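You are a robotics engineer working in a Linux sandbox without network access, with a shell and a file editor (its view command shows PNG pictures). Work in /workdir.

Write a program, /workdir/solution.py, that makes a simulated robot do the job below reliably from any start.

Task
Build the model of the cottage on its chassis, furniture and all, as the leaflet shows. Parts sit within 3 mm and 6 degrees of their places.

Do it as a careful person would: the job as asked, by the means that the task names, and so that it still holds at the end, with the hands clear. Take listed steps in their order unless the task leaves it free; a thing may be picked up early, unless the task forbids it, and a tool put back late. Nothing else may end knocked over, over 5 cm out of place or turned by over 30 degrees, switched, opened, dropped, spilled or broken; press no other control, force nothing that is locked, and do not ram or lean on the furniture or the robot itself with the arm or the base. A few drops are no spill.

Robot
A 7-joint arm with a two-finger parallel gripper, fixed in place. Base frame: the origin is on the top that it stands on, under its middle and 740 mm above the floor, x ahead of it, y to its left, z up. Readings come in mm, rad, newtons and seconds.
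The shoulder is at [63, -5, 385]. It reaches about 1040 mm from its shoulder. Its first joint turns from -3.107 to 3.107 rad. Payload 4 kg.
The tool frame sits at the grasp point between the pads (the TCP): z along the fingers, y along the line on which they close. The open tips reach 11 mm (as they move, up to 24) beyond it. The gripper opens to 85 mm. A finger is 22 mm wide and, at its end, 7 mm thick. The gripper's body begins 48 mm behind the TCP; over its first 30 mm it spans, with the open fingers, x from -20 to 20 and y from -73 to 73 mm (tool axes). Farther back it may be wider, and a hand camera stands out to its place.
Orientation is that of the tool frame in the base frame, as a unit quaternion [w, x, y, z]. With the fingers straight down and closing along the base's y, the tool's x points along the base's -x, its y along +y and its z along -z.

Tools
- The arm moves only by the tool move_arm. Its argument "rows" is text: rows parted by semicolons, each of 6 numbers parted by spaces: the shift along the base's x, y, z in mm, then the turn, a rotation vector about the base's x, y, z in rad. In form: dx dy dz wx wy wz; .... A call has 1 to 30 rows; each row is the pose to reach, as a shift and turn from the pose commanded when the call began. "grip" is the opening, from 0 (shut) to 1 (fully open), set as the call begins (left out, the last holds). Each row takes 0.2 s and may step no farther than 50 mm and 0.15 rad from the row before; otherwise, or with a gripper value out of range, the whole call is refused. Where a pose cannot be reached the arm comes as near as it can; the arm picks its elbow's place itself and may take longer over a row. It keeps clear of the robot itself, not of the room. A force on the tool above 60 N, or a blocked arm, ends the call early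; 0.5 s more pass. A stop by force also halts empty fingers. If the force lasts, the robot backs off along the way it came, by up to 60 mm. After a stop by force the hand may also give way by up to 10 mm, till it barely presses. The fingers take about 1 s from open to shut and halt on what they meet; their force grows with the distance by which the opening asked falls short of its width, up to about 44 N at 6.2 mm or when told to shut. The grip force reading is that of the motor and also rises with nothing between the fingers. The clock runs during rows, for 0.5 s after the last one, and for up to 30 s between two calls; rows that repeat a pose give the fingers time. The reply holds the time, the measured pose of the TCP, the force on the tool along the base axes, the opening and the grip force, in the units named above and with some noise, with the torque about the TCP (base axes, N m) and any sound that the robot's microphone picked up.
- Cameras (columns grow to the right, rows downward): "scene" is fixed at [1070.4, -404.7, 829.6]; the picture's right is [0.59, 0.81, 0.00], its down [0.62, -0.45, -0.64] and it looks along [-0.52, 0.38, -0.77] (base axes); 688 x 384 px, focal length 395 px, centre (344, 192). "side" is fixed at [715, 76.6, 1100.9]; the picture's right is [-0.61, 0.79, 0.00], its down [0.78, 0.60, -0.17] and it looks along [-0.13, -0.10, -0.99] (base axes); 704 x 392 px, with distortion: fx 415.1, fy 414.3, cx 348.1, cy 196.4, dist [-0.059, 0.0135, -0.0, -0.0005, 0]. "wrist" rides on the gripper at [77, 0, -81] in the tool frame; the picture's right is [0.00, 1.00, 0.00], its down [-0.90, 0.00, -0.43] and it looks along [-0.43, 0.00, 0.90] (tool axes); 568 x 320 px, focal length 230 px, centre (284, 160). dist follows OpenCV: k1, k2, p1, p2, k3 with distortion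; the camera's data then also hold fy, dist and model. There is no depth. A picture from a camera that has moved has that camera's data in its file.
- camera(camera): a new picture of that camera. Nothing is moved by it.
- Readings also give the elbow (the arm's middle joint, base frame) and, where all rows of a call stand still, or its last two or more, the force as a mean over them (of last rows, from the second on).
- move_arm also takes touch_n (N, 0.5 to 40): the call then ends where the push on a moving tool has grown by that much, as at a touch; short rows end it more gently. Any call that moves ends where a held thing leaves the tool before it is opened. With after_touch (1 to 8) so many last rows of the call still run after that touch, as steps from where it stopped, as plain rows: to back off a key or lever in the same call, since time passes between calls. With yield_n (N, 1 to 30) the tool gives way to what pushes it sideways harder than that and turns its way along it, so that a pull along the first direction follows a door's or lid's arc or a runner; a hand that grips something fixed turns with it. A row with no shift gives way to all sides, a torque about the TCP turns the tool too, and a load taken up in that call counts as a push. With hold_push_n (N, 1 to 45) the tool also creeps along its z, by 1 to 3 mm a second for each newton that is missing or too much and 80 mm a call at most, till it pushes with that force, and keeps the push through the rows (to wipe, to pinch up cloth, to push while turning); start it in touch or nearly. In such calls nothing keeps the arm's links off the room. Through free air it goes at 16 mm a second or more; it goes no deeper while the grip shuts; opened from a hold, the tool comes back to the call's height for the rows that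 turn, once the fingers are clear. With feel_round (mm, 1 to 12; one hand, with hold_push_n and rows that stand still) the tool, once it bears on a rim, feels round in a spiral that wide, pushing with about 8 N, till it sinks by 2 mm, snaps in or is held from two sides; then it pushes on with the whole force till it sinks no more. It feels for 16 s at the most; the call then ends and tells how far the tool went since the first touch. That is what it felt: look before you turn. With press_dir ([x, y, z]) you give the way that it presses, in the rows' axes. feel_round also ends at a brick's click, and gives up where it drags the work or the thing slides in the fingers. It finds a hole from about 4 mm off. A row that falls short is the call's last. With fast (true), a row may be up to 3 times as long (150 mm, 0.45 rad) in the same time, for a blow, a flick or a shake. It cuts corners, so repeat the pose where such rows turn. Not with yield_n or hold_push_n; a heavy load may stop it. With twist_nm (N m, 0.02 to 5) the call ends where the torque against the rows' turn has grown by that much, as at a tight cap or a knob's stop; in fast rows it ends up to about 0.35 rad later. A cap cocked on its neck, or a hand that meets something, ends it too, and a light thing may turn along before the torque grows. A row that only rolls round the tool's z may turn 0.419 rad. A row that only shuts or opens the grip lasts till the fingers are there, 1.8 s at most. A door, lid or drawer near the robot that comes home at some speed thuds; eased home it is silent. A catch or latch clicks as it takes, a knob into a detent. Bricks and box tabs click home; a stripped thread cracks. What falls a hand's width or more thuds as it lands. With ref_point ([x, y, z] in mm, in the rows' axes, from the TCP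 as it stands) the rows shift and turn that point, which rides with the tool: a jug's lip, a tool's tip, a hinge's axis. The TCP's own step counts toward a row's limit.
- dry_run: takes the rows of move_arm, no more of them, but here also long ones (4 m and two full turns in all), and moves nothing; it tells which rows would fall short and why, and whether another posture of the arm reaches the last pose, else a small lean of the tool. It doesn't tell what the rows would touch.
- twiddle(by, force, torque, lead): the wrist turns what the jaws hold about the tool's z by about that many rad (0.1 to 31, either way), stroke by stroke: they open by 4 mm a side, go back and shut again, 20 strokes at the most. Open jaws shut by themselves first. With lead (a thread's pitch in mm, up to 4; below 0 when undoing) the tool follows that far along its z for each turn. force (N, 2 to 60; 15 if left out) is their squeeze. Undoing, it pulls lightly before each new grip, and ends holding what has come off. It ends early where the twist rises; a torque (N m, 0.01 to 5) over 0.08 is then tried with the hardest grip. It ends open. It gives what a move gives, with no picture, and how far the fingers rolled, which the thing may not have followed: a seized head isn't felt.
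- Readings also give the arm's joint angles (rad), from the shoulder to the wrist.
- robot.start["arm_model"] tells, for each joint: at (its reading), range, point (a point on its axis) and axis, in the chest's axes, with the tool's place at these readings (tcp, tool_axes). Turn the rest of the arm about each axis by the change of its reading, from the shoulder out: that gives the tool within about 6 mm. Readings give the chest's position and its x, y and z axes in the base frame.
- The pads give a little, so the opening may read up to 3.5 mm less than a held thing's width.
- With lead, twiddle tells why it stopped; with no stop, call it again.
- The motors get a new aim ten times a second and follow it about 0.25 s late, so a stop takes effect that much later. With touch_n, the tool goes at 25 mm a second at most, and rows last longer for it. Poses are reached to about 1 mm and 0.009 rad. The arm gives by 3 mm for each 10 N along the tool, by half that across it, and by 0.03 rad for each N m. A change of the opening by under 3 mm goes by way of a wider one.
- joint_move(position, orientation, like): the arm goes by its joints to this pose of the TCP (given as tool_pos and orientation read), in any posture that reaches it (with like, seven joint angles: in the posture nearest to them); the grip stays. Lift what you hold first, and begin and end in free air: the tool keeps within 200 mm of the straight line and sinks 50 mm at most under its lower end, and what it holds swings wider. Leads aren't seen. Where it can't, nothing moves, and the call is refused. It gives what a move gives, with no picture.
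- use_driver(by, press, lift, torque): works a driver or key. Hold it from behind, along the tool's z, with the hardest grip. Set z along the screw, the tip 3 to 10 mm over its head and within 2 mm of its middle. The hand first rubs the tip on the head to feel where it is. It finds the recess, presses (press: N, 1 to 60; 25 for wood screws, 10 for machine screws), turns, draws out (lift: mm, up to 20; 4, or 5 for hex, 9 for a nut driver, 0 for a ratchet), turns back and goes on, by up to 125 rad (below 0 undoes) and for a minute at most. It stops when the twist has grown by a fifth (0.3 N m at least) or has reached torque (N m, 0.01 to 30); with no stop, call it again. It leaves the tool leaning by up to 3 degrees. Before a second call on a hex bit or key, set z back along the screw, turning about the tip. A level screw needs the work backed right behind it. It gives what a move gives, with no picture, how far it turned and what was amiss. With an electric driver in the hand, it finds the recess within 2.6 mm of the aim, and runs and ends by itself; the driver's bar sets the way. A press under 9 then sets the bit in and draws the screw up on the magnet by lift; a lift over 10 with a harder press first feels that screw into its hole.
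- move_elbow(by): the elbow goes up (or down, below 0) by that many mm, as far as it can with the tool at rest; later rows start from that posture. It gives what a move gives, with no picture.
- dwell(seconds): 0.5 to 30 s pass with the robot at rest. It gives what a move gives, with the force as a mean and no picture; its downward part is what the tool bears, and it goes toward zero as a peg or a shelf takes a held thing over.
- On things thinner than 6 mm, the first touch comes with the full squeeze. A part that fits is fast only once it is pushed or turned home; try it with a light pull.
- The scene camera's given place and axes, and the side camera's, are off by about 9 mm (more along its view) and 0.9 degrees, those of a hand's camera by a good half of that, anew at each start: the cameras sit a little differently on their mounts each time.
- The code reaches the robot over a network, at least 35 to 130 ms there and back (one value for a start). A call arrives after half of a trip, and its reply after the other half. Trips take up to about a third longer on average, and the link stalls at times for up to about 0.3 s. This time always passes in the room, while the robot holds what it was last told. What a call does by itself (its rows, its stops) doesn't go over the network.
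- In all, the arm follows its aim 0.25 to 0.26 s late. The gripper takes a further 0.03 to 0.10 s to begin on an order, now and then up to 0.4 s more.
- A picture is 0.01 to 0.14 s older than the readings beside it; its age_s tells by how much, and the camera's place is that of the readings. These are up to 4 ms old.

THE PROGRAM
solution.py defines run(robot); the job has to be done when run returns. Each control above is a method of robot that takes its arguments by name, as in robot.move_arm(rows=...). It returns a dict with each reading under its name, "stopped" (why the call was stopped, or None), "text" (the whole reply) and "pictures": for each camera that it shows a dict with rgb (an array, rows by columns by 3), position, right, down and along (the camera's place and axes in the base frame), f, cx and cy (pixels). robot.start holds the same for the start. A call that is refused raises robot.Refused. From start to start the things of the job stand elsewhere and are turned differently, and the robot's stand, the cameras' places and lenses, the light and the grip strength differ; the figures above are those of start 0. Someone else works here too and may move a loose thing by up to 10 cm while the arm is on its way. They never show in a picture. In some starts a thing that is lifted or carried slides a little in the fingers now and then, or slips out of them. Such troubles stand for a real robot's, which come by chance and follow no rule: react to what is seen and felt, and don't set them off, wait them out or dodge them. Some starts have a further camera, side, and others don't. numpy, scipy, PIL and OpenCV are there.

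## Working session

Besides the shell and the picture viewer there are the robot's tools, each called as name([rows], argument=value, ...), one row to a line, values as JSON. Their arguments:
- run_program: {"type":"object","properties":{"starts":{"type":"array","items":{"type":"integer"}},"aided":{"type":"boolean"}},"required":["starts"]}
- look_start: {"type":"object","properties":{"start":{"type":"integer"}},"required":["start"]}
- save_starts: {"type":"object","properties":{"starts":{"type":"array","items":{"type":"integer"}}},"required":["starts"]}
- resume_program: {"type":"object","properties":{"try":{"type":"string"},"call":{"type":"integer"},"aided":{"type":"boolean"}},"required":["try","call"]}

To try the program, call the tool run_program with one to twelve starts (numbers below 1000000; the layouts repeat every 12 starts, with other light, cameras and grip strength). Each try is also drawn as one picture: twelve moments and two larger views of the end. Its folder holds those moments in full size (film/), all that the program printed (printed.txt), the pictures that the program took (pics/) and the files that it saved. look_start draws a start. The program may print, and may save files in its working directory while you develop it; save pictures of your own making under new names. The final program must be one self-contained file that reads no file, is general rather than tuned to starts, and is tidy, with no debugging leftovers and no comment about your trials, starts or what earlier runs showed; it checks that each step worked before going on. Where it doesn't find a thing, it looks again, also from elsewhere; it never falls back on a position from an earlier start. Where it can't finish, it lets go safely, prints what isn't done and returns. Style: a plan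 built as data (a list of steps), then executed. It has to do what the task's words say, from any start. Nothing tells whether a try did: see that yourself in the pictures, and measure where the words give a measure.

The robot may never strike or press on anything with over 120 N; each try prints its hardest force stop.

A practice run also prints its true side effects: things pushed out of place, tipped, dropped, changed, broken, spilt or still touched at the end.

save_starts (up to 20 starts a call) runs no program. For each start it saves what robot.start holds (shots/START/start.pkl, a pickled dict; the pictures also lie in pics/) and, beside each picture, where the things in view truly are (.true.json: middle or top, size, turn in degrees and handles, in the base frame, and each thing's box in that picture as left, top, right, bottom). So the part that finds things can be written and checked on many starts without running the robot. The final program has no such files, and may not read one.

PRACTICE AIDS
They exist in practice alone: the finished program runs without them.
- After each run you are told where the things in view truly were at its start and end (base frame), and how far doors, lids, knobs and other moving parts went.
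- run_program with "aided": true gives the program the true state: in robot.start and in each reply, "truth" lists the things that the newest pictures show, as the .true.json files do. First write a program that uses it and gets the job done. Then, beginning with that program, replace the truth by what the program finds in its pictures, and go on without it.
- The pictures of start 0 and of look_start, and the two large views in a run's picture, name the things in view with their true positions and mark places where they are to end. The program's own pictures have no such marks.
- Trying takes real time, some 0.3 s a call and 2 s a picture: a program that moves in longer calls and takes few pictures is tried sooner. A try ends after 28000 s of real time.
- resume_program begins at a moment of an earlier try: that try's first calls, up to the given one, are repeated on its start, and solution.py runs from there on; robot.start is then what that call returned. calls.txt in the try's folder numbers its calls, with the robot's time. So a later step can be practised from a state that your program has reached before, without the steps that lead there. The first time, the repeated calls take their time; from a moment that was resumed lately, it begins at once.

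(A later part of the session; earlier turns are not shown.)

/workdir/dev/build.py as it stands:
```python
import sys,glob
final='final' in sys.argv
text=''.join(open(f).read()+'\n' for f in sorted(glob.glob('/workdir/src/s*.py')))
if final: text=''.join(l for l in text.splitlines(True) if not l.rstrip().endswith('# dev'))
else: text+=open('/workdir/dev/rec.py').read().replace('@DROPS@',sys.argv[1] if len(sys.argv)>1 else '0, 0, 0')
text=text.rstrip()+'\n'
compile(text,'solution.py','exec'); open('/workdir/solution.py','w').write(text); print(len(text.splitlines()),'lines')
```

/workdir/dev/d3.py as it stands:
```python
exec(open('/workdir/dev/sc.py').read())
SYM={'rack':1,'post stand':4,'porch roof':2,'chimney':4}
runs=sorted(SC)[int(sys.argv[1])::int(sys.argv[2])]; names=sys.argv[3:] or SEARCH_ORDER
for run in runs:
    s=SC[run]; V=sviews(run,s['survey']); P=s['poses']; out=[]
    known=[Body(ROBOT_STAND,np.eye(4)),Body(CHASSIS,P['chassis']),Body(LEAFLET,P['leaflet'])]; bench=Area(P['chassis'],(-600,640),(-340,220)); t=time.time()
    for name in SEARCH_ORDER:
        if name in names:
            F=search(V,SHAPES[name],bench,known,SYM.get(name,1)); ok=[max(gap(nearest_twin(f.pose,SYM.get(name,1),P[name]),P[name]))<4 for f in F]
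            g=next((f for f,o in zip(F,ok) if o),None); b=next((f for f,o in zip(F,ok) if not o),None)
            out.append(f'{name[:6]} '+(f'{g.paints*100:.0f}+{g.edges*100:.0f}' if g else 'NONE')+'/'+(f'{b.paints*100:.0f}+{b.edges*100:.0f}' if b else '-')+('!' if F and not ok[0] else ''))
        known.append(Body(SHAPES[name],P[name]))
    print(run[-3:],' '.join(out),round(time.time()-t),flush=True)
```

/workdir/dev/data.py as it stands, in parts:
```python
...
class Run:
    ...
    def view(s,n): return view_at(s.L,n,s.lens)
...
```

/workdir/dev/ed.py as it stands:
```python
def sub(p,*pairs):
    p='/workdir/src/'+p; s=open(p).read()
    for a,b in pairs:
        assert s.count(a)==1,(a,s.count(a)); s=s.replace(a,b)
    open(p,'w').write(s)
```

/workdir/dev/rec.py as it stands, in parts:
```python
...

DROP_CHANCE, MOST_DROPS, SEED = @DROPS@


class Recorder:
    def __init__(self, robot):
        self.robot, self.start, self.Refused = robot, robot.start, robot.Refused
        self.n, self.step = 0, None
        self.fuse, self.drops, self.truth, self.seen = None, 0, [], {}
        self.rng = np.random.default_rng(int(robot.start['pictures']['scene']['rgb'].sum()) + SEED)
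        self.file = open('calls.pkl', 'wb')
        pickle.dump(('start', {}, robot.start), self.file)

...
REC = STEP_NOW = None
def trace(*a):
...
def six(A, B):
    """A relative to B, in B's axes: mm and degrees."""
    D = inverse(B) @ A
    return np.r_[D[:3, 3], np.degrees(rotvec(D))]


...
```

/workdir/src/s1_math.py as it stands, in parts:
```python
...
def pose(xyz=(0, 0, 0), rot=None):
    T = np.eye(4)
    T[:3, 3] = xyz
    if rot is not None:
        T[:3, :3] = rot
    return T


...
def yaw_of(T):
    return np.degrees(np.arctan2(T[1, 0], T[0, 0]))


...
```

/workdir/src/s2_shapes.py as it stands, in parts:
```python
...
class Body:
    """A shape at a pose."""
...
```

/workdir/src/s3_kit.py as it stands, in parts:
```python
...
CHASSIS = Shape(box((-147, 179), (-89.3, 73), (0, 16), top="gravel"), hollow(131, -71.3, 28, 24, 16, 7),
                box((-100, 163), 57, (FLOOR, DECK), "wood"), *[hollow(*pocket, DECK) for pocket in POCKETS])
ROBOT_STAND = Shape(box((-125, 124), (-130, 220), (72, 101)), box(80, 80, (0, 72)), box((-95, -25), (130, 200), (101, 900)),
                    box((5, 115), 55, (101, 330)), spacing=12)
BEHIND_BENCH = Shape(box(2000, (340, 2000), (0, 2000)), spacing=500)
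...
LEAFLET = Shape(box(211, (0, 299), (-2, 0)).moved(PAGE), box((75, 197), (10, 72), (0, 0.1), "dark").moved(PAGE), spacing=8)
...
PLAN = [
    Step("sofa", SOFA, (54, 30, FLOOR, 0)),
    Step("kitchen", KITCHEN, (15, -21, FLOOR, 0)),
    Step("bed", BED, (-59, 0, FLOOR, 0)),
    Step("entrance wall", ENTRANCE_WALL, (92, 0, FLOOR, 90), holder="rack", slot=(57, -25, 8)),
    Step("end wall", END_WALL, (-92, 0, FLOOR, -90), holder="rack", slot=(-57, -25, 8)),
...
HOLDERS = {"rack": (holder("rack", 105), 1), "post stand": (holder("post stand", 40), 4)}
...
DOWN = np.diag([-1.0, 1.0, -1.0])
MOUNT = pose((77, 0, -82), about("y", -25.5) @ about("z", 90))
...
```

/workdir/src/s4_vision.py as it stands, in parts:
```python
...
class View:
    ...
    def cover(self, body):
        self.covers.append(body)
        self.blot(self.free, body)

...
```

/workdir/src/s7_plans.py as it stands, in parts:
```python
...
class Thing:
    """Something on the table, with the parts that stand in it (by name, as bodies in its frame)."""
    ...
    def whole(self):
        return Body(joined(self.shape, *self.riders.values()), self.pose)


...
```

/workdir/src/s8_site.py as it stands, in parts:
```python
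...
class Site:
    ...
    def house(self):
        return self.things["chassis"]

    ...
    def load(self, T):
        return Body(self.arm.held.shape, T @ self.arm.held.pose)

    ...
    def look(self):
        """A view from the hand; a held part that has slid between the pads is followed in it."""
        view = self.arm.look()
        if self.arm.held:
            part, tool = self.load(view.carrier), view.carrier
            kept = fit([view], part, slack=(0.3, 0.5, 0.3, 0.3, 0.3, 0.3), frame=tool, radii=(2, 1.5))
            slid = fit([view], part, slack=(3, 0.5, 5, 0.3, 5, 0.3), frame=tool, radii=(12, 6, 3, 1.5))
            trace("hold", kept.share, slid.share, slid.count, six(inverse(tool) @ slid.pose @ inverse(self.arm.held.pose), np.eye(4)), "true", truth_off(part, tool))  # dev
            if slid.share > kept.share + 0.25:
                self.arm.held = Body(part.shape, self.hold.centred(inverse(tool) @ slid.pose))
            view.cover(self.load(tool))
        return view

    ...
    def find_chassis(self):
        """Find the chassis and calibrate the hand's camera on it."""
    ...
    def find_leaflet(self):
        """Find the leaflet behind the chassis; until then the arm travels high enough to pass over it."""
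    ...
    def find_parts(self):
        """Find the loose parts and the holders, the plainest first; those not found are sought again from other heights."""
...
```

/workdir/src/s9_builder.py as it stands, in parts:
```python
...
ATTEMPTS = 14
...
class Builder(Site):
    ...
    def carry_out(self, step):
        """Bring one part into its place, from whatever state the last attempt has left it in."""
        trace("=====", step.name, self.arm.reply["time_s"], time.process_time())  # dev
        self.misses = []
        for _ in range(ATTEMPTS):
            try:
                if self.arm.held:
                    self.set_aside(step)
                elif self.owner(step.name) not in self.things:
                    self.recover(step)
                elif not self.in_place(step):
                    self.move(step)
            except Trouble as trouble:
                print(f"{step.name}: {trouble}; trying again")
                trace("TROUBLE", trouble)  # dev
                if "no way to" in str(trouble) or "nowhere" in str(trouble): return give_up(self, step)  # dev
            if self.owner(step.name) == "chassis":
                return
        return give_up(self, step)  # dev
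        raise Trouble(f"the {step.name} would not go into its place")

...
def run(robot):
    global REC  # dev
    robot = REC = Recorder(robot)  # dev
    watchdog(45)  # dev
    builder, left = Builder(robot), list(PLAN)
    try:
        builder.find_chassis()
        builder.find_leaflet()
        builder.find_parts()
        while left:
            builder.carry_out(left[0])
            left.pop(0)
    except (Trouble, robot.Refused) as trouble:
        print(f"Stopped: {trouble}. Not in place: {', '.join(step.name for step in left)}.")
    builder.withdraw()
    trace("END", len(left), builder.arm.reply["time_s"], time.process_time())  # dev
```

View /workdir/start0/pics/000_scene.png

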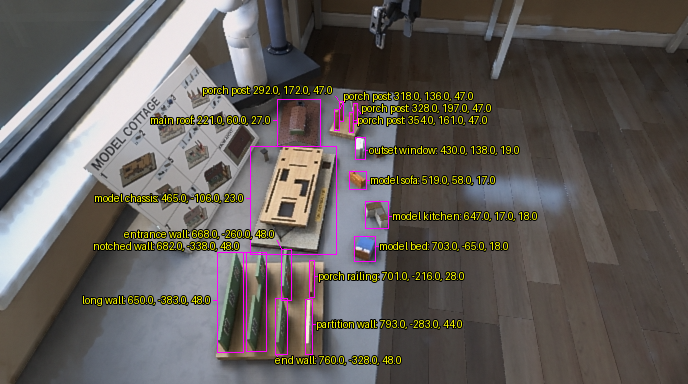

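```bash
cd /workdir; cat dev/fl.py dev/ff.py dev/data.py dev/lib.py; ls runs | tail -20
```

```text
exec(open('/workdir/dev/data.py').read())
def states(run):
    out=[]
    try: f=open(f'/workdir/runs/{run}/states.pkl','rb')
    except FileNotFoundError: return out
    while True:
        try: out.append(pickle.load(f))
        except EOFError: return out
STEP={s.name:s for s in PLAN}
def things_of(st):
    out={}
    for k,(T,riders) in st['things'].items():
        shape={'robot':ROBOT_STAND,'chassis':CHASSIS,'leaflet':LEAFLET,**{h:v[0] for h,v in HOLDERS.items()}}.get(k) or STEP[k].kind.shape
        out[k]=Thing(shape,T,1,{n:Body(STEP[n].kind.shape,P) for n,P in riders.items()})
    return out
def cases(pattern):
    for d in sorted(glob.glob(f'/workdir/runs/{pattern}*')):
        run=d.split('/')[-1]; S=states(run)
        if not S: continue
        R=Run(run); falls=[int(l.split()[0][1:]) for l in R.lines if ' FALLEN ' in l]; sur=[int(l.split()[0][1:]) for l in R.lines if ' surveyed ' in l]
        for st in S:
            a=max(n for n in falls if n<st['n']); b=max(n for n in sur if n<=st['n'])
            yield R,st,[n for n in R.cams if a<n<=b],[n for n in R.cams if b<n<=st['n']]
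if __name__=='__main__':
    ims=[]
    for R,st,ring,close in cases(sys.argv[1]):
        t=st['truth']; print(len(ims),R.name,st['step'],st['spot'].round(),t and (t['centre'],t['tilt'],t['foot_top_z']),len(ring),len(close))
        v=R.view((close or ring)[0]); im=rgb(v)[:,84:484].copy(); cv2.putText(im,f'{len(ims)} {st["step"]}',(3,15),0,.6,(255,255,0),2); ims.append(im)
    save('/tmp/a.png',mosaic(ims,5))
exec(open('/workdir/dev/fl.py').read().split("if __name__")[0])
pat,mode=sys.argv[1:3]; only=eval(sys.argv[3]) if len(sys.argv)>3 else range(99); ims=[]
os.makedirs('/workdir/dev/found',exist_ok=True)
def found(run): return {os.path.basename(p)[len(run)+1:-4]:np.load(p) for p in glob.glob(f'/workdir/dev/found/{run}_*.npy')}
order=[s.name for s in PLAN]
for k,(R,st,ring,close) in enumerate(cases(pat)):
    if k not in only: continue
    shape=STEP[st['step']].kind.shape; others=[b for t in things_of(st).values() for b in t.pieces()]; t=st['truth']
    others+=[Body(STEP[n].kind.shape,T) for n,T in found(R.name).items() if order.index(n)<order.index(st['step'])]
    ns=ring if mode=='ring' else ring+close
    if len(ns)<3: ns=ring+close
    V=[R.view(n) for n in ns]; t0=time.time()
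    [v.cover(things_of(st)['leaflet'].whole()) for v in V]
    F=search_fallen(V,shape,np.array(t['centre']) if t and mode=='near' else st['spot'],15 if t and mode=='near' else 130,others)
    def d(f): return f'{f.paints*100:.0f}+{f.edges*100:.0f}'+(f' d{np.linalg.norm(apply(f.pose,shape.middle)-t["centre"]):.0f} t{np.degrees(np.arccos(f.pose[2,2]))-t["tilt"]:.0f}' if t else '')
    G=[]
    for f in F:
        if all(max(gap(nearest_twin(f.pose,STEP[st['step']].kind.symmetry,g.pose),g.pose))>10 for g in G): G.append(f)
    print(k,st['step'],len(V),' | '.join(d(f) for f in G[:4]),f'{time.time()-t0:.0f}s',flush=True)
    if F:
        if t and np.linalg.norm(apply(F[0].pose,shape.middle)-t["centre"])<4: np.save(f'/workdir/dev/found/{R.name}_{st["step"]}.npy',F[0].pose)
        b=Body(shape,F[0].pose); v=min(V,key=lambda v:np.linalg.norm(v.pixels(b.middle)-(284,130))); im=draw(v,[b],2,crop=Body(Shape(box(shape.radius+10,shape.radius+10,(-10,10))),pose(b.middle)),size=300); cv2.putText(im,str(k),(3,15),0,.6,(255,255,0),2)
        cv2.imwrite(f'/tmp/ff_{k:02d}.png',cv2.copyMakeBorder(im,0,max(300-im.shape[0],0),0,max(300-im.shape[1],0),0)[:300,:300,::-1])
exec(open('/workdir/dev/lib.py').read())
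import re,collections
def calls(run):
    out=[]
    with open(f'/workdir/runs/{run}/calls.pkl','rb') as f:
        while True:
            try: out.append(pickle.load(f))
            except (EOFError,pickle.UnpicklingError): return out
def lens_of(run):
    l=[l for l in open(f'/workdir/runs/{run}/trace.txt') if 'calibrated' in l][-1]
    v=np.array(re.findall(r'\[([^\]]*)\]',l)[-1].split(),float); return Lens(MOUNT@nudge(np.r_[v[:3],np.radians(v[3:])]))
def view_at(L,n,lens):
    r=[L[i][2] for i in range(n) if 'tool_pos' in L[i][2]][-1]; p=L[n][2]['pictures']['wrist']
    return wview(p,lens,r['tool_pos'],r['grip_width'])
def six(A,B):
    D=inverse(B)@A; return np.r_[D[:3,3],np.degrees(rotvec(D))]
def vecs(l): return [np.array(x.split(),float) for x in re.findall(r'\[([-\d. ]+)\]',l)]
class Run:
    def __init__(s,run):
        s.name=run; s.L=calls(run); s.lens=lens_of(run); s.lines=[l.rstrip() for l in open(f'/workdir/runs/{run}/trace.txt')]
        l=[l for l in s.lines if 'calibrated' in l][-1]; s.ncal=int(l.split()[0][1:]); s.H=flat(*vecs(l)[0][:2],0,float(l.split(']')[1].split()[0]))
        s.cams=[n for n,(k,kw,r) in enumerate(s.L) if k=='camera' and kw['camera']=='wrist']
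        balance([s.view(n) for n in s.cams if n<=s.ncal],s.H)
        s.first=int([l for l in s.lines if ' locate ' in l][0].split()[0][1:])
        l=[l for l in s.lines if ' leaflet ' in l][-1]; s.nleaf=int(l.split()[0][1:]); s.leaflet=s.H@flat(*vecs(l)[0][:2],0,float(l.split()[-1]))
        s.bench=Area(s.H,(-600,640),(-340,220))
    def view(s,n): return view_at(s.L,n,s.lens)
    def survey(s): return [s.view(n) for n in s.cams if s.nleaf<n<=s.first]
    def at(s,step,tag):
        cur=None; out=[]
        for l in s.lines:
            w=l.split()
            if len(w)<2: continue
            if w[1]=='=====': cur=' '.join(w[2:-1])
            elif cur==step and w[1]==tag: out.append((int(w[0][1:]),l))
        return out
import os; os.environ["OPENBLAS_NUM_THREADS"]="1"
import sys,os,glob,pickle,time; sys.path.insert(0,'/workdir/dev')
for _f in sorted(glob.glob('/workdir/src/s*.py')): exec(compile(open(_f).read(),_f,'exec'))
from util import save, up, mosaic
np.set_printoptions(suppress=True,linewidth=200,precision=2)
def tool_pose(reply):
    w, x, y, z = reply["orientation"]
    return pose(reply["tool_pos"], Rotation.from_quat([x, y, z, w]).as_matrix())
def rgb(v): return (np.clip(v.light,0,1)**(1/2.2)*255+.5).astype(np.uint8)
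def campose(p):
    u,_,vt=np.linalg.svd(np.array([p['right'],p['down'],p['along']]).T); return pose(p['position'],u@vt)
def trace(*a): pass
def wview(p,lens,pos,grip):
    c=pose(pos,campose(p)[:3,:3]@MOUNT[:3,:3].T); return View(p,lens,c,Body(fingers(round(grip)),c))
def survey_log(k):
    L=pickle.load(open(glob.glob(f'/workdir/runs/0[01][09]_start{k}/log.pkl')[0],'rb'))
    lens=Lens(MOUNT.copy()); V=[wview(l,lens,l['tool_pos'],l['grip']) for l in L[1:]]
    return L,None,V
def draw(v,bodies,K=2,crop=None,col=(255,0,255),size=None):
    im=rgb(v); lo=np.zeros(2,int)
    if crop is not None:
        c=v.pixels(apply(crop.pose,crop.shape.corners)); lo=np.clip(c.min(0)-8,0,v.size-12).astype(int); hi=np.clip(c.max(0)+8,lo+12,v.size).astype(int)
        im=im[lo[1]:hi[1],lo[0]:hi[0]]
        if size: K=size/(hi-lo).max()
    im=up(im,K)
    for b in bodies:
        P=apply(b.pose,b.shape.points); vis=~b.hides(v.eye,P)
        for u in (v.pixels(P[vis])-lo)*K:
            if np.abs(u).max()<5000: cv2.circle(im,tuple(u.astype(int)),1 if K>=2 else 0,col,-1)
    return im
KINDS={'bed':BED,'kitchen':KITCHEN,'sofa':SOFA,'window':WINDOW,'steps':STAIR,'chimney':CHIMNEY,'porch roof':PORCH_ROOF,'main roof':MAIN_ROOF}
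def holder_body(name,T):
    return Body(joined(HOLDERS[name][0],*[Body(s.kind.shape,flat(*s.slot)) for s in PLAN if s.holder==name]),T)
def truth_poses(truth):
    out={}; posts=[]
    for t in truth:
        T=flat(t['centre'][0],t['centre'][1],0,t['yaw']); n=t['name']
        if n=='porch post': posts.append(T)
        elif n=='notched wall': out['rack']=T@flat(0,-30)
        elif n=='model chassis': out['chassis']=T@flat(-15,8.5)
        elif n.split()[-1] in ('bed','kitchen','sofa','window'): out[n.split()[-1]]=T
        elif n=='main roof': out[n]=T
    if len(posts)==4: out['post stand']=pose(np.mean([p[:3,3] for p in posts],0),posts[0][:3,:3])
    return out
SHAPES={**{k:v.shape for k,v in KINDS.items()},'chassis':CHASSIS,'rack':holder_body('rack',np.eye(4)).shape,'post stand':holder_body('post stand',np.eye(4)).shape,'leaflet':LEAFLET}
014_start134
014_start135
014_start136
014_start137
014_start138
014_start139
014_start140
014_start141
014_start142
014_start143
015_start144
015_start149
016_start144
016_start149
017_start150
017_start151
017_start152
017_start153
017_start154
017_start155
```

```bash
cd /workdir && cp -r src bak/src_0440 && python - <<'E'
exec(open('/workdir/dev/ed.py').read())
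sub('s8_site.py',('''        view = self.arm.look()
        if self.arm.held:
''','''        view = self.arm.look()
        if "leaflet" in self.things:
            view.cover(self.things["leaflet"].whole())
        if self.arm.held:
'''))
E
python dev/build.py "0.3,4,1" && timeout 500 python dev/d3.py 0 2 | tail -30
```

```text
2048 lines
121 rack 38+75/6+41 main r 25+70/16+54 post s 54+80/2+29 porch  58+69/16+31 bed 34+83/11+63 sofa 59+82/42+52 steps 44+76/31+39 window 47+79/40+61 kitche 41+79/5+42 chimne 34+82/9+39 20
133 rack 36+71/2+37 main r 16+73/7+60 post s 57+83/17+46 porch  58+69/13+31 bed 34+83/10+63 sofa 58+83/44+50 steps 50+79/35+33 window 48+86/44+60 kitche 41+82/5+41 chimne 34+76/10+42 20
135 rack 38+75/8+43 main r 12+67/6+54 post s 54+79/-1+27 porch  58+78/19+19 bed 39+85/-6+36 sofa 53+79/37+32 steps 45+86/31+39 window 54+85/45+58 kitche -12+69/-11+37 chimne 24+80/-1+27 18
137 rack 34+61/-1+28 main r 45+60/36+45 post s 66+73/25+23 porch  67+63/22+15 bed 32+85/-9+27 sofa 47+72/26+25 steps 49+79/30+29 window 54+74/49+43 kitche 38+73/-0+33 chimne 12+70/9+27 19
139 rack 39+76/5+42 main r 19+70/11+60 post s 54+88/36+44 porch  62+75/24+33 bed 46+89/8+59 sofa 57+71/37+31 steps 48+80/37+42 window 45+82/38+47 kitche 35+78/15+28 chimne 29+80/7+30 19
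141 rack 40+70/7+38 main r 23+67/14+58 post s 61+77/29+32 porch  65+64/46+42 bed 39+87/1+44 sofa 58+79/26+40 steps 61+80/47+47 window 47+86/44+50 kitche 21+77/2+41 chimne 28+53/5+20 18
143 rack 42+82/7+49 main r 15+72/9+60 post s 51+84/-4+31 porch  58+74/54+38 bed 35+85/-11+40 sofa 50+83/36+34 steps 46+81/23+41 window 9+85/11+59 kitche 46+82/7+41 chimne 27+75/-6+22 18
```

run_program(starts=[151,152], aided=true)

```text
start 151: the program crashed; ended at 299 s after 145 calls; force stops 0; side effects: none; picture: runs/018_start151/film.png
truly, at the start (base frame, mm): model chassis middle [237.0, -388.0, 23.0], turned 97.0 degrees; long wall middle [190.0, -726.0, 48.0], turned 102.0 degrees; notched wall middle [244.0, -714.0, 48.0], turned 102.0 degrees; end wall middle [310.0, -758.0, 48.0], turned 102.0 degrees; entrance wall middle [285.0, -647.0, 48.0], turned 102.0 degrees; partition wall middle [363.0, -746.0, 44.0], turned 102.0 degrees; porch railing middle [339.0, -635.0, 28.0], turned 102.0 degrees; outset window middle [484.0, -201.0, 19.0], turned 102.0 degrees; model bed middle [461.0, -484.0, 18.0], turned -90.0 degrees; model kitchen middle [409.0, -408.0, 18.0], turned 64.0 degrees; model sofa middle [410.0, -261.0, 17.0], turned -101.0 degrees; porch post middle [360.0, -176.0, 47.0], turned 83.0 degrees; porch post middle [316.0, -170.0, 47.0], turned 83.0 degrees; porch post middle [365.0, -132.0, 47.0], turned 83.0 degrees; porch post middle [322.0, -126.0, 47.0], turned 83.0 degrees; main roof middle [202.0, -35.0, 27.0], turned 86.0 degrees
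truly, at the end (base frame, mm): model chassis middle [237.0, -388.0, 23.0], turned 97.0 degrees; long wall middle [190.0, -726.0, 48.0], turned 102.0 degrees; notched wall middle [244.0, -714.0, 48.0], turned 102.0 degrees; end wall middle [341.0, -530.0, 17.0], turned 24.0 degrees; entrance wall middle [220.0, -312.0, 75.0], turned -174.0 degrees; partition wall middle [363.0, -746.0, 44.0], turned 102.0 degrees; porch railing middle [339.0, -635.0, 28.0], turned 102.0 degrees; outset window middle [484.0, -201.0, 19.0], turned 102.0 degrees; model bed middle [237.0, -463.0, 54.0], turned 96.0 degrees; model kitchen middle [249.0, -385.0, 54.0], turned 96.0 degrees; model sofa middle [195.0, -354.0, 53.0], turned 97.0 degrees; porch post middle [360.0, -176.0, 47.0], turned 83.0 degrees; porch post middle [316.0, -170.0, 47.0], turned 83.0 degrees; porch post middle [365.0, -132.0, 47.0], turned 83.0 degrees; porch post middle [322.0, -126.0, 47.0], turned 83.0 degrees; main roof middle [202.0, -35.0, 27.0], turned 86.0 degrees
end wall: it slipped from the fingers; trying again
Traceback (most recent call last):
  File "solution.py", line 1939, in run
    builder.carry_out(left[0])
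    ~~~~~~~~~~~~~~~~~^^^^^^^^^
  File "solution.py", line 1907, in carry_out
    self.recover(step)
    ~~~~~~~~~~~~^^^^^^
  File "solution.py", line 1896, in recover
    self.find_fallen(step.name, Thing(step.kind.shape, arm.lost, step.kind.symmetry))
    ~~~~~~~~~~~~~~~~^^^^^^^^^^^^^^^^^^^^^^^^^^^^^^^^^^^^^^^^^^^^^^^^^^^^^^^^^^^^^^^^^
  File "solution.py", line 1583, in find_fallen
    views = self.look_round(spot, 290, 6)
  File "solution.py", line 1514, in look_round
    first = yaw_of(self.arm.aim @ DOWN)
                   ~~~~~~~~~~~~~^~~~~~
ValueError: matmul: Input operand 1 has a mismatch in its core dimension 0, with gufunc signature (n?,k),(k,m?)->(n?,m?) (size 3 is different from 4)

start 152: the program crashed; ended at 474 s after 242 calls; force stops 0; side effects: none; picture: runs/018_start152/film.png
truly, at the start (base frame, mm): model chassis middle [235.0, -392.0, 23.0], turned 89.0 degrees; long wall middle [157.0, -715.0, 48.0], turned 80.0 degrees; notched wall middle [211.0, -725.0, 48.0], turned 80.0 degrees; end wall middle [256.0, -790.0, 48.0], turned 80.0 degrees; entrance wall middle [275.0, -678.0, 48.0], turned 80.0 degrees; partition wall middle [310.0, -799.0, 44.0], turned 80.0 degrees; porch railing middle [329.0, -687.0, 28.0], turned 80.0 degrees; outset window middle [390.0, -286.0, 19.0], turned -47.0 degrees; model bed middle [434.0, -454.0, 18.0], turned 124.0 degrees; model kitchen middle [388.0, -545.0, 18.0], turned -168.0 degrees; model sofa middle [303.0, -190.0, 17.0], turned 5.0 degrees; porch post middle [418.0, -166.0, 47.0], turned 91.0 degrees; porch post middle [374.0, -167.0, 47.0], turned 91.0 degrees; porch post middle [417.0, -122.0, 47.0], turned 91.0 degrees; porch post middle [373.0, -123.0,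 47.0], turned 91.0 degrees; main roof middle [227.0, -57.0, 27.0], turned 96.0 degrees
truly, at the end (base frame, mm): model chassis middle [235.0, -392.0, 23.0], turned 89.0 degrees; long wall middle [179.0, -406.0, 75.0], turned -90.0 degrees; notched wall middle [276.0, -407.0, 75.0], turned 89.0 degrees; end wall middle [226.0, -499.0, 75.0], turned -1.0 degrees; entrance wall middle [228.0, -315.0, 75.0], turned 179.0 degrees; partition wall middle [227.0, -431.0, 71.0], turned 179.0 degrees; porch railing middle [289.0, -588.0, 11.0], turned 126.0 degrees; outset window middle [390.0, -286.0, 19.0], turned -47.0 degrees; model bed middle [226.0, -466.0, 54.0], turned 89.0 degrees; model kitchen middle [248.0, -391.0, 54.0], turned 90.0 degrees; model sofa middle [198.0, -353.0, 53.0], turned 90.0 degrees; porch post middle [418.0, -166.0, 47.0], turned 91.0 degrees; porch post middle [374.0, -167.0, 47.0], turned 91.0 degrees; porch post middle [417.0, -122.0, 47.0], turned 91.0 degrees; porch post middle [373.0, -123.0, 47.0], turned 91.0 degrees; main roof middle [227.0, -57.0, 27.0], turned 96.0 degrees
railing: it slipped from the fingers; trying again
Traceback (most recent call last):
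  File "solution.py", line 1939, in run
    builder.carry_out(left[0])
    ~~~~~~~~~~~~~~~~~^^^^^^^^^
  File "solution.py", line 1907, in carry_out
    self.recover(step)
    ~~~~~~~~~~~~^^^^^^
  File "solution.py", line 1896, in recover
    self.find_fallen(step.name, Thing(step.kind.shape, arm.lost, step.kind.symmetry))
    ~~~~~~~~~~~~~~~~^^^^^^^^^^^^^^^^^^^^^^^^^^^^^^^^^^^^^^^^^^^^^^^^^^^^^^^^^^^^^^^^^
  File "solution.py", line 1583, in find_fallen
    views = self.look_round(spot, 290, 6)
  File "solution.py", line 1514, in look_round
    first = yaw_of(self.arm.aim @ DOWN)
                   ~~~~~~~~~~~~~^~~~~~
ValueError: matmul: Input operand 1 has a mismatch in its core dimension 0, with gufunc signature (n?,k),(k,m?)->(n?,m?) (size 3 is different from 4)
```

```bash
cd /workdir && python - <<'E'
exec(open('/workdir/dev/ed.py').read())
sub('s8_site.py',('first = yaw_of(self.arm.aim @ DOWN)','first = yaw_of(self.arm.aim[:3, :3] @ DOWN)'))
sub('s9_builder.py',('''        for _ in range(ATTEMPTS):
            try:
''','''        for _ in range(ATTEMPTS):
            checkpoint(self, step)  # dev
            try:
'''),('''        builder.find_chassis()
        builder.find_leaflet()
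        builder.find_parts()
''','''        left = resume(builder) or left  # dev
        if RESUME: builder.find_chassis = builder.find_leaflet = builder.find_parts = lambda: None  # dev
        builder.find_chassis()
        builder.find_leaflet()
        builder.find_parts()
'''))
s=open('dev/rec.py').read()
s=s.replace("DROP_CHANCE, MOST_DROPS, SEED = @DROPS@","DROP_CHANCE, MOST_DROPS, SEED = @DROPS@\nRESUME = @RESUME@")
s=s.replace("int(robot.start['pictures']['scene']['rgb'].sum()) + SEED","int(sum(robot.start['joint angles']) * 1e3 + 1e5) + (0 if RESUME else int(robot.start['pictures']['scene']['rgb'].sum())) + SEED")
s+='''

def checkpoint(site, step):
    if site.arm.held: return
    things = {k: (t.pose, {n: b.pose for n, b in t.riders.items()}, t.symmetry) for k, t in site.things.items()}
    arm = site.arm
    with open('resume.pkl', 'ab') as f:
        pickle.dump(dict(n=REC.n, step=step.name, things=things, lost=arm.lost, mount=arm.lens.mount, cast=arm.lens.cast, table=site.table,
                         least=site.least_height, bounds=[b.pose for b in arm.out_of_bounds], truth=REC.truth), f)
    trace('checkpoint')


def resume(site):
    if not RESUME: return None
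    run, n = RESUME
    with open(f'/workdir/runs/{run}/resume.pkl', 'rb') as f:
        while (st := pickle.load(f))['n'] != n: pass
    steps = {s.name: s for s in PLAN}
    fixed = {'robot': ROBOT_STAND, 'chassis': CHASSIS, 'leaflet': LEAFLET, **{h: v[0] for h, v in HOLDERS.items()}}
    site.things = {k: Thing(fixed.get(k) or steps[k].kind.shape, T, sym, {m: Body(steps[m].kind.shape, P) for m, P in riders.items()}) for k, (T, riders, sym) in st['things'].items()}
    arm = site.arm
    arm.lost, arm.lens.mount, arm.lens.cast, site.table, site.least_height = st['lost'], st['mount'], st['cast'], st['table'], st['least']
    arm.out_of_bounds = [Body(BEHIND_BENCH, T) for T in st['bounds']]
    REC.n, REC.last = n, arm.reply
    trace('calibrated', 1.0, site.house.pose[:3, 3], yaw_of(site.house.pose), six(arm.lens.mount, MOUNT))
    return PLAN[list(steps).index(st['step']):][:RESUME_STEPS]


RESUME_STEPS = @STEPS@
'''
open('dev/rec.py','w').write(s)
s=open('dev/build.py').read()
s=s.replace("'0, 0, 0')","'0, 0, 0').replace('@RESUME@',repr((sys.argv[2],int(sys.argv[3]))) if len(sys.argv)>2 else 'None').replace('@STEPS@',sys.argv[4] if len(sys.argv)>4 else '99')")
open('dev/build.py','w').write(s)
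E
python dev/build.py "0.3,4,1"; head -5 runs/018_start151/calls.txt; tail -3 runs/018_start151/calls.txt; tail -4 runs/018_start151/trace.txt
```

```text
2081 lines
1 1.0 s move_arm
2 1.4 s camera
3 8.3 s move_arm
4 9.3 s joint_move
5 9.4 s camera
143 294.9 s move_arm
144 296.5 s move_arm
145 298.6 s move_arm
#142 sight chassis 0.84 574 0.00 [0.06 -0.34 0.00 0.00 0.00 0.02]
#143 INJECTED 0
#143 TROUBLE it slipped from the fingers
#143 FALLEN [244.70 -495.10 210.40]
```

run_program(starts=[151,152], aided=true)

```text
start 151: the program ran to its end; ended at 1147 s after 527 calls; force stops 0; side effects: none; picture: runs/019_start151/film.png
truly, at the start (base frame, mm): model chassis middle [237.0, -388.0, 23.0], turned 97.0 degrees; long wall middle [190.0, -726.0, 48.0], turned 102.0 degrees; notched wall middle [244.0, -714.0, 48.0], turned 102.0 degrees; end wall middle [310.0, -758.0, 48.0], turned 102.0 degrees; entrance wall middle [285.0, -647.0, 48.0], turned 102.0 degrees; partition wall middle [363.0, -746.0, 44.0], turned 102.0 degrees; porch railing middle [339.0, -635.0, 28.0], turned 102.0 degrees; outset window middle [484.0, -201.0, 19.0], turned 102.0 degrees; model bed middle [461.0, -484.0, 18.0], turned -90.0 degrees; model kitchen middle [409.0, -408.0, 18.0], turned 64.0 degrees; model sofa middle [410.0, -261.0, 17.0], turned -101.0 degrees; porch post middle [360.0, -176.0, 47.0], turned 83.0 degrees; porch post middle [316.0, -170.0, 47.0], turned 83.0 degrees; porch post middle [365.0, -132.0, 47.0], turned 83.0 degrees; porch post middle [322.0, -126.0, 47.0], turned 83.0 degrees; main roof middle [202.0, -35.0, 27.0], turned 86.0 degrees
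truly, at the end (base frame, mm): model chassis middle [236.0, -388.0, 23.0], turned 97.0 degrees; long wall middle [182.0, -409.0, 75.0], turned -83.0 degrees; notched wall middle [278.0, -398.0, 75.0], turned 96.0 degrees; end wall middle [241.0, -495.0, 75.0], turned 7.0 degrees; entrance wall middle [220.0, -312.0, 75.0], turned -173.0 degrees; partition wall middle [233.0, -427.0, 71.0], turned -173.0 degrees; porch railing middle [213.0, -252.0, 55.0], turned -173.0 degrees; outset window middle [282.0, -383.0, 95.0], turned 96.0 degrees; model bed middle [237.0, -462.0, 54.0], turned 97.0 degrees; model kitchen middle [249.0, -385.0, 54.0], turned 97.0 degrees; model sofa middle [194.0, -353.0, 53.0], turned 97.0 degrees; porch post middle [259.0, -247.0, 75.0], turned 96.0 degrees; porch post middle [229.0, -295.0, 51.0], turned 100.0 degrees; porch post middle [167.0, -258.0, 75.0], turned 6.0 degrees; porch post middle [172.0, -300.0, 75.0], turned 6.0 degrees; main roof middle [230.0, -403.0, 135.0], turned 97.0 degrees
end wall: it slipped from the fingers; trying again
post 4: it slipped from the fingers; trying again
post 4: there is no way to take hold of it; trying again
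GIVEN UP post 4
porch roof: it slipped from the fingers; trying again

start 152: the program ran to its end; ended at 1281 s after 667 calls; force stops 0; side effects: none; picture: runs/019_start152/film.png
truly, at the start (base frame, mm): model chassis middle [235.0, -392.0, 23.0], turned 89.0 degrees; long wall middle [157.0, -715.0, 48.0], turned 80.0 degrees; notched wall middle [211.0, -725.0, 48.0], turned 80.0 degrees; end wall middle [256.0, -790.0, 48.0], turned 80.0 degrees; entrance wall middle [275.0, -678.0, 48.0], turned 80.0 degrees; partition wall middle [310.0, -799.0, 44.0], turned 80.0 degrees; porch railing middle [329.0, -687.0, 28.0], turned 80.0 degrees; outset window middle [390.0, -286.0, 19.0], turned -47.0 degrees; model bed middle [434.0, -454.0, 18.0], turned 124.0 degrees; model kitchen middle [388.0, -545.0, 18.0], turned -168.0 degrees; model sofa middle [303.0, -190.0, 17.0], turned 5.0 degrees; porch post middle [418.0, -166.0, 47.0], turned 91.0 degrees; porch post middle [374.0, -167.0, 47.0], turned 91.0 degrees; porch post middle [417.0, -122.0, 47.0], turned 91.0 degrees; porch post middle [373.0, -123.0, 47.0], turned 91.0 degrees; main roof middle [227.0, -57.0, 27.0], turned 96.0 degrees
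truly, at the end (base frame, mm): model chassis middle [235.0, -392.0, 23.0], turned 89.0 degrees; long wall middle [179.0, -407.0, 75.0], turned -90.0 degrees; notched wall middle [276.0, -408.0, 75.0], turned 89.0 degrees; end wall middle [226.0, -499.0, 75.0], turned 0.0 degrees; entrance wall middle [228.0, -315.0, 75.0], turned 179.0 degrees; partition wall middle [227.0, -431.0, 71.0], turned 180.0 degrees; porch railing middle [229.0, -255.0, 55.0], turned 180.0 degrees; outset window middle [282.0, -393.0, 95.0], turned 89.0 degrees; model bed middle [227.0, -466.0, 54.0], turned 90.0 degrees; model kitchen middle [248.0, -391.0, 54.0], turned 89.0 degrees; model sofa middle [198.0, -352.0, 53.0], turned 89.0 degrees; porch post middle [275.0, -256.0, 75.0], turned 90.0 degrees; porch post middle [275.0, -298.0, 75.0], turned 89.0 degrees; porch post middle [183.0, -254.0, 75.0], turned 89.0 degrees; porch post middle [183.0, -297.0, 75.0], turned -1.0 degrees; main roof middle [228.0, -407.0, 135.0], turned 89.0 degrees
kitchen: it slipped from the fingers; trying again
porch roof: it slipped from the fingers; trying again
steps: it does not sit in its place; trying again
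```

```bash
cd /workdir; cat > dev/tr.py <<'E'
import sys,re
run=sys.argv[1]; a=int(sys.argv[2]) if len(sys.argv)>2 else 0; b=int(sys.argv[3]) if len(sys.argv)>3 else 99999
skip=set(sys.argv[4].split(',')) if len(sys.argv)>4 else set()
for l in open(f'/workdir/runs/{run}/trace.txt'):
    w=l.split()
    if len(w)<2 or not w[0].startswith('#'): continue
    if a<=int(w[0][1:])<=b and w[1] not in skip: print(re.sub(r'(-?\d+\.\d\d)',lambda m:(f'{float(m.group(1)):.1f}' if abs(float(m.group(1)))>1.5 else m.group(1)),l.rstrip())[:170])
E
cat > dev/dr.py <<'E'
import sys,re,glob
# only the steps with trouble, tersely
for d in sorted(glob.glob(f'/workdir/runs/{sys.argv[1]}*')):
    print('--',d.split('/')[-1]); blocks=[]
    for l in open(d+'/trace.txt'):
        w=l.split()
        if len(w)<2: continue
        if w[1]=='=====' or not blocks: blocks.append([])
        blocks[-1].append(l.rstrip())
    for b in blocks:
        if not any('TROUBLE' in l or 'SHORT' in l for l in b): continue
        on=False
        for l in b:
            w=l.split(); on=on or w[1] in('TROUBLE','INJECTED','SHORT')
            if w[1]=='=====' or on and w[1] in sys.argv[2].split(',')+['TROUBLE','INJECTED','FOUND','GIVEN','SHORT']:
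                print(re.sub(r'(-?\d+\.\d\d)',lambda m:(f'{float(m.group(1)):.0f}' if abs(float(m.group(1)))>9.5 else f'{float(m.group(1)):.1f}' if abs(float(m.group(1)))>1 else m.group(1).replace('0.','.')),l)[:150])
E
python dev/dr.py 019 FALLEN,best,plan,grip,put,sits,hold,down
```

```text
-- 019_start151
#131 ===== end wall 273 41
#142 INJECTED 13
#142 TROUBLE it slipped from the fingers
#142 FALLEN [258 -527 191]
#164 best .47 .74 [267 -599 21] 9
#164 FOUND [267 -599 21] 80 [.00 .00 .00 .00 .00 .00] true [-.40 .50 -.10 .10 80]
#164 plan 24 60 78 .00 [.00 .00 15] True .00
#172 grip [-.08 .35 -.46 .13 .06 -.08] 78 78
#175 hold .53 .70 122 [-.59 .18 .96 -.25 .94 .31] true [1.1 .50 .30 -31 91]
#176 put [-.83 -.36 -.12 -.19 .32 .05] True
#179 plan 55 35 6 .00 [.00 .00 15] False 1.00
#185 grip [.39 .55 .70 .09 .01 -.01] 5.8 6
#188 hold .61 .63 25 [.23 .30 -1.6 -.03 .55 .04] true [-.70 -.30 .20 .30 .00]
#191 hold .61 .62 27 [.13 .30 -.79 -.05 -.03 .06] true [-.70 .20 .30 .30 .00]
#194 down [-.14 -.19 9.0 -.18 -.01 .13] True
#201 sits [.63 .58 .47 .45 .58] 107 [-.09 .06 -.16 -.19 .01 -.34] True 2 true [-.40 .20 .00 -.60 .00]
#362 ===== post 4 771 90
#375 INJECTED 2
#375 TROUBLE it slipped from the fingers
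#375 FALLEN [265 -285 214]
#397 best .23 .64 [229 -295 52] 9
#397 FOUND [228 -295 53] 88 [.00 .00 -.00 -.00 .00 -.00] true [.60 -.00 -2.1 -.50 90]
#397 TROUBLE there is no way to take hold of it
#397 GIVEN UP post 4
#421 ===== porch roof 911 137
#432 INJECTED 22
#432 TROUBLE it slipped from the fingers
#432 FALLEN [216 -273 161]
#454 best .61 .68 [215 -274 122] 9
#454 FOUND [215 -274 122] .70 [.00 .00 .00 .00 .00 .00] true -
-- 019_start152
#95 ===== kitchen 194 53
#106 INJECTED 7
#106 TROUBLE it slipped from the fingers
#106 FALLEN [320 -465 107]
#128 best .34 .69 [380 -457 21] 9
#128 FOUND [380 -457 21] 88 [.04 -.33 -.02 1.8 .56 -.06] true [.40 -.50 -.40 .20 90]
#128 plan .00 .00 60 .00 [.00 .00 15] True .00
#135 grip [.35 -.29 -.32 -.11 -.04 -.33] 58 60
#138 hold .55 .68 166 [-.61 -.79 -.10 .13 1.8 -.11] true [.70 -1.00 -.10 .40 90]
#140 put [-.10 -.00 .32 -.01 .19 -.11] True
#143 plan 45 45 60 .00 [.00 .00 15] True 1.00
#152 grip [-.13 -.39 -.30 .16 .01 -.19] 60 60
#155 hold .53 .58 86 [-.75 .71 .62 -.00 -2.5 .01] true [-.10 .10 -.30 -.50 .00]
#157 put [-.27 -.52 -.13 -.03 -.07 .07] True
#160 plan .00 .00 60 .00 [.00 .00 15] False 1.00
#168 grip [-.48 .51 -.32 .11 -.11 .11] 60 60
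#171 hold .72 .81 149 [-.15 .31 -.40 -.06 -1.3 -.05] true [-.50 -.10 -.00 -.30 .00]
#174 hold .70 .80 149 [-.27 .32 -.29 -.08 -1.4 -.02] true [.10 .50 -.30 -.30 .00]
#177 down [.44 .59 .20 -.00 .11 -.09] True
#184 sits [.79 .79 .33] 137 [.56 -.37 .00 -.05 -.58 .17] True 2 true [.20 .20 .50 -.50 .00]
#468 ===== porch roof 864 109
#479 INJECTED 3
#479 TROUBLE it slipped from the fingers
#479 FALLEN [422 -42 74]
#501 best .69 .60 [427 -8.3 14] 9
#501 FOUND [427 -8.7 15] .13 [.07 -.81 -.50 .12 -.02 -.19] true -
#501 plan .00 .00 55 .00 [.00 .00 15] False 1.00
#509 grip [.37 .22 -.60 -.06 -.10 .01] 55 55
#512 hold .67 .74 74 [1.2 .04 -.31 .01 -.45 -.06] true -
#515 hold .64 .71 75 [.90 .10 .09 -.01 -.59 .07] true -
#518 down [.66 -.57 .60 -.01 -.12 .04] True
#525 sits [.63 .63 .64] 192 [.39 -.12 1.1 -.28 .41 -.10] True 2 true -
#578 ===== steps 1076 164
#621 TROUBLE it does not sit in its place
#621 FALLEN [340 -210 159]
#642 best .34 .49 [300 -277 25] 9
#642 best .34 .49 [300 -277 25] 9
#642 FOUND [301 -277 25] 2.6 [.00 .00 .00 -.00 -.00 -.00] true -
```

```bash
cd /workdir && ls -la --time-style=full-iso runs/019_start152 | head -20; ls --time-style=full-iso -l runs/019_start152/pics | sed -n '2p;$p'; ls runs/019_start152/pics | wc -l; python dev/tr.py 019_start152 578 700 sight,checkpoint
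```

```text
total 99116
drwxr-xr-x  4 agent agent     4096 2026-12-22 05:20:28.700073507 +0000 .
drwxr-xr-x 50 agent agent     4096 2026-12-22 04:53:32.088005751 +0000 ..
-rw-r--r--  1 agent agent 99506997 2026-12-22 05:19:32.564071154 +0000 calls.pkl
-rw-r--r--  1 agent agent    13805 1970-01-01 00:00:00.000000000 +0000 calls.txt
drwxr-xr-x  2 agent agent     4096 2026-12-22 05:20:28.524073499 +0000 film
-rw-r--r--  1 agent agent  1580077 1970-01-01 00:00:00.000000000 +0000 film.png
drwxr-xr-x  2 agent agent    20480 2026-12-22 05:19:31.431221536 +0000 pics
-rw-r--r--  1 agent agent      155 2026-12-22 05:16:23.860063245 +0000 printed.txt
-rw-r--r--  1 agent agent   187464 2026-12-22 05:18:31.803634540 +0000 resume.pkl
-rw-r--r--  1 agent agent   104958 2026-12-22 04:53:30.892100388 +0000 solution.py
-rw-r--r--  1 agent agent    19701 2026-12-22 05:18:31.796068607 +0000 states.pkl
-rw-r--r--  1 agent agent    19331 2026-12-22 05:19:32.564071154 +0000 trace.txt
-rw-r--r-- 1 agent agent    195 1970-01-01 00:00:00.000000000 +0000 000_scene.json
-rw-r--r-- 1 agent agent 219139 1970-01-01 00:00:00.000000000 +0000 723_wrist.png
354
#578 sits [0.54 0.39 0.39 0.49 0.47] 377 [-0.27 -1.21 1.6 -1.11 -0.10 -0.20] True 2 true [0.10 -0.60 0.90 -0.60 0.00]
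#578 ===== steps 1076.0 164.2
#578 plan 0.00 0.00 28 0.00 [0.00 0.00 15.0] True 1.00
#586 grip [-0.31 -0.08 -0.30 -0.15 0.07 -0.22] 27.9 28
#589 hold 0.35 0.58 71 [-2.6 0.11 1.7 0.00 1.5 -0.02] true -
#590 put [-0.06 0.23 -0.10 0.07 0.00 0.31] True
#593 plan 20.0 20.0 28 0.00 [0.00 0.00 15.0] False 1.00
#602 grip [0.36 0.03 0.36 0.13 -0.05 -0.25] 28.1 28
#606 hold 0.29 0.71 51 [0.36 0.02 1.9 -0.02 -0.38 0.03] true -
#609 hold 0.00 0.15 49 [-4.3 0.00 -10.6 0.00 -0.41 -0.01] true -
#612 down [-0.06 0.64 -0.98 -0.05 0.29 0.24] True
#613 push [-0.06 0.70 -1.16 0.18 0.31 0.12]
#619 sits [0.40 0.35 0.34] 124 [-0.38 0.53 1.07 0.47 -0.19 -0.09] True 2 true -
#621 sits [0.33 0.31 0.28] 198 [-0.29 0.55 1.00 0.48 -0.22 -0.18] True 3 true -
#621 TROUBLE it does not sit in its place
#621 FALLEN [340.4 -209.8 158.7]
#636 fallen 40 0.23 0.33 [296.8 -276.6 20.4] 6
#642 best 0.34 0.49 [300.4 -276.9 25.0] 9
#642 fallen 140 0.34 0.51 [300.4 -276.9 25.1] 9
#642 best 0.34 0.49 [300.4 -276.9 25.0] 9
#642 FOUND [300.8 -276.9 24.9] 2.6 [0.00 0.00 0.00 -0.00 -0.00 -0.00] true -
#642 ===== chimney 1212.5 250.0
#642 plan 0.00 0.00 17 0.00 [0.00 0.00 15.0] False 1.00
#650 grip [0.06 0.28 -0.13 -0.16 -0.03 0.14] 16.9 17
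#654 hold 0.65 0.83 41 [-2.6 0.07 2.6 0.00 1.33 -0.00] true -
#657 hold 0.62 0.84 41 [-2.6 0.07 2.7 -0.00 1.38 -0.00] true -
#659 down [-0.37 0.89 1.10 -0.03 -0.11 -0.13] True
#660 push [0.04 1.38 0.90 0.08 0.00 -0.13]
#666 sits [0.63 0.61 0.58] 74 [0.28 0.18 1.17 -0.67 -0.13 0.08] True 2 true -
#667 END 0 1280.8 251.7
```

```bash
cd /workdir && cat dev/pics.py; grep camera runs/019_start151/calls.txt | awk '$1>375 && $1<400{printf "%s ",$1}'; echo; grep camera runs/019_start152/calls.txt | awk '$1>578{printf "%s ",$1}'
```

```text
exec(open('/workdir/dev/lib.py').read())
def calls(run):
    out=[]
    with open(f'/workdir/runs/{run}/calls.pkl','rb') as f:
        while True:
            try: out.append(pickle.load(f))
            except EOFError: return out
if __name__=='__main__':
    L=calls(sys.argv[1]); ims=[]
    for n in sys.argv[2:]:
        a,b=(map(int,n.split('-')) if '-' in n else (int(n),int(n)))
        for i in range(a,min(b+1,len(L))):
            for cam,p in (L[i][2].get('pictures') or {}).items():
                im=np.array(p['rgb']); cv2.putText(im,str(i),(3,15),0,.5,(255,255,0)); ims.append(im)
    save('/tmp/a.png',mosaic(ims,3 if len(ims)>4 else 2))
380 382 384 386 389 391 393 395 397 
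581 589 597 606 609 617 619 621 625 627 630 632 634 636 638 640 642 645 654 657 664 666 
```

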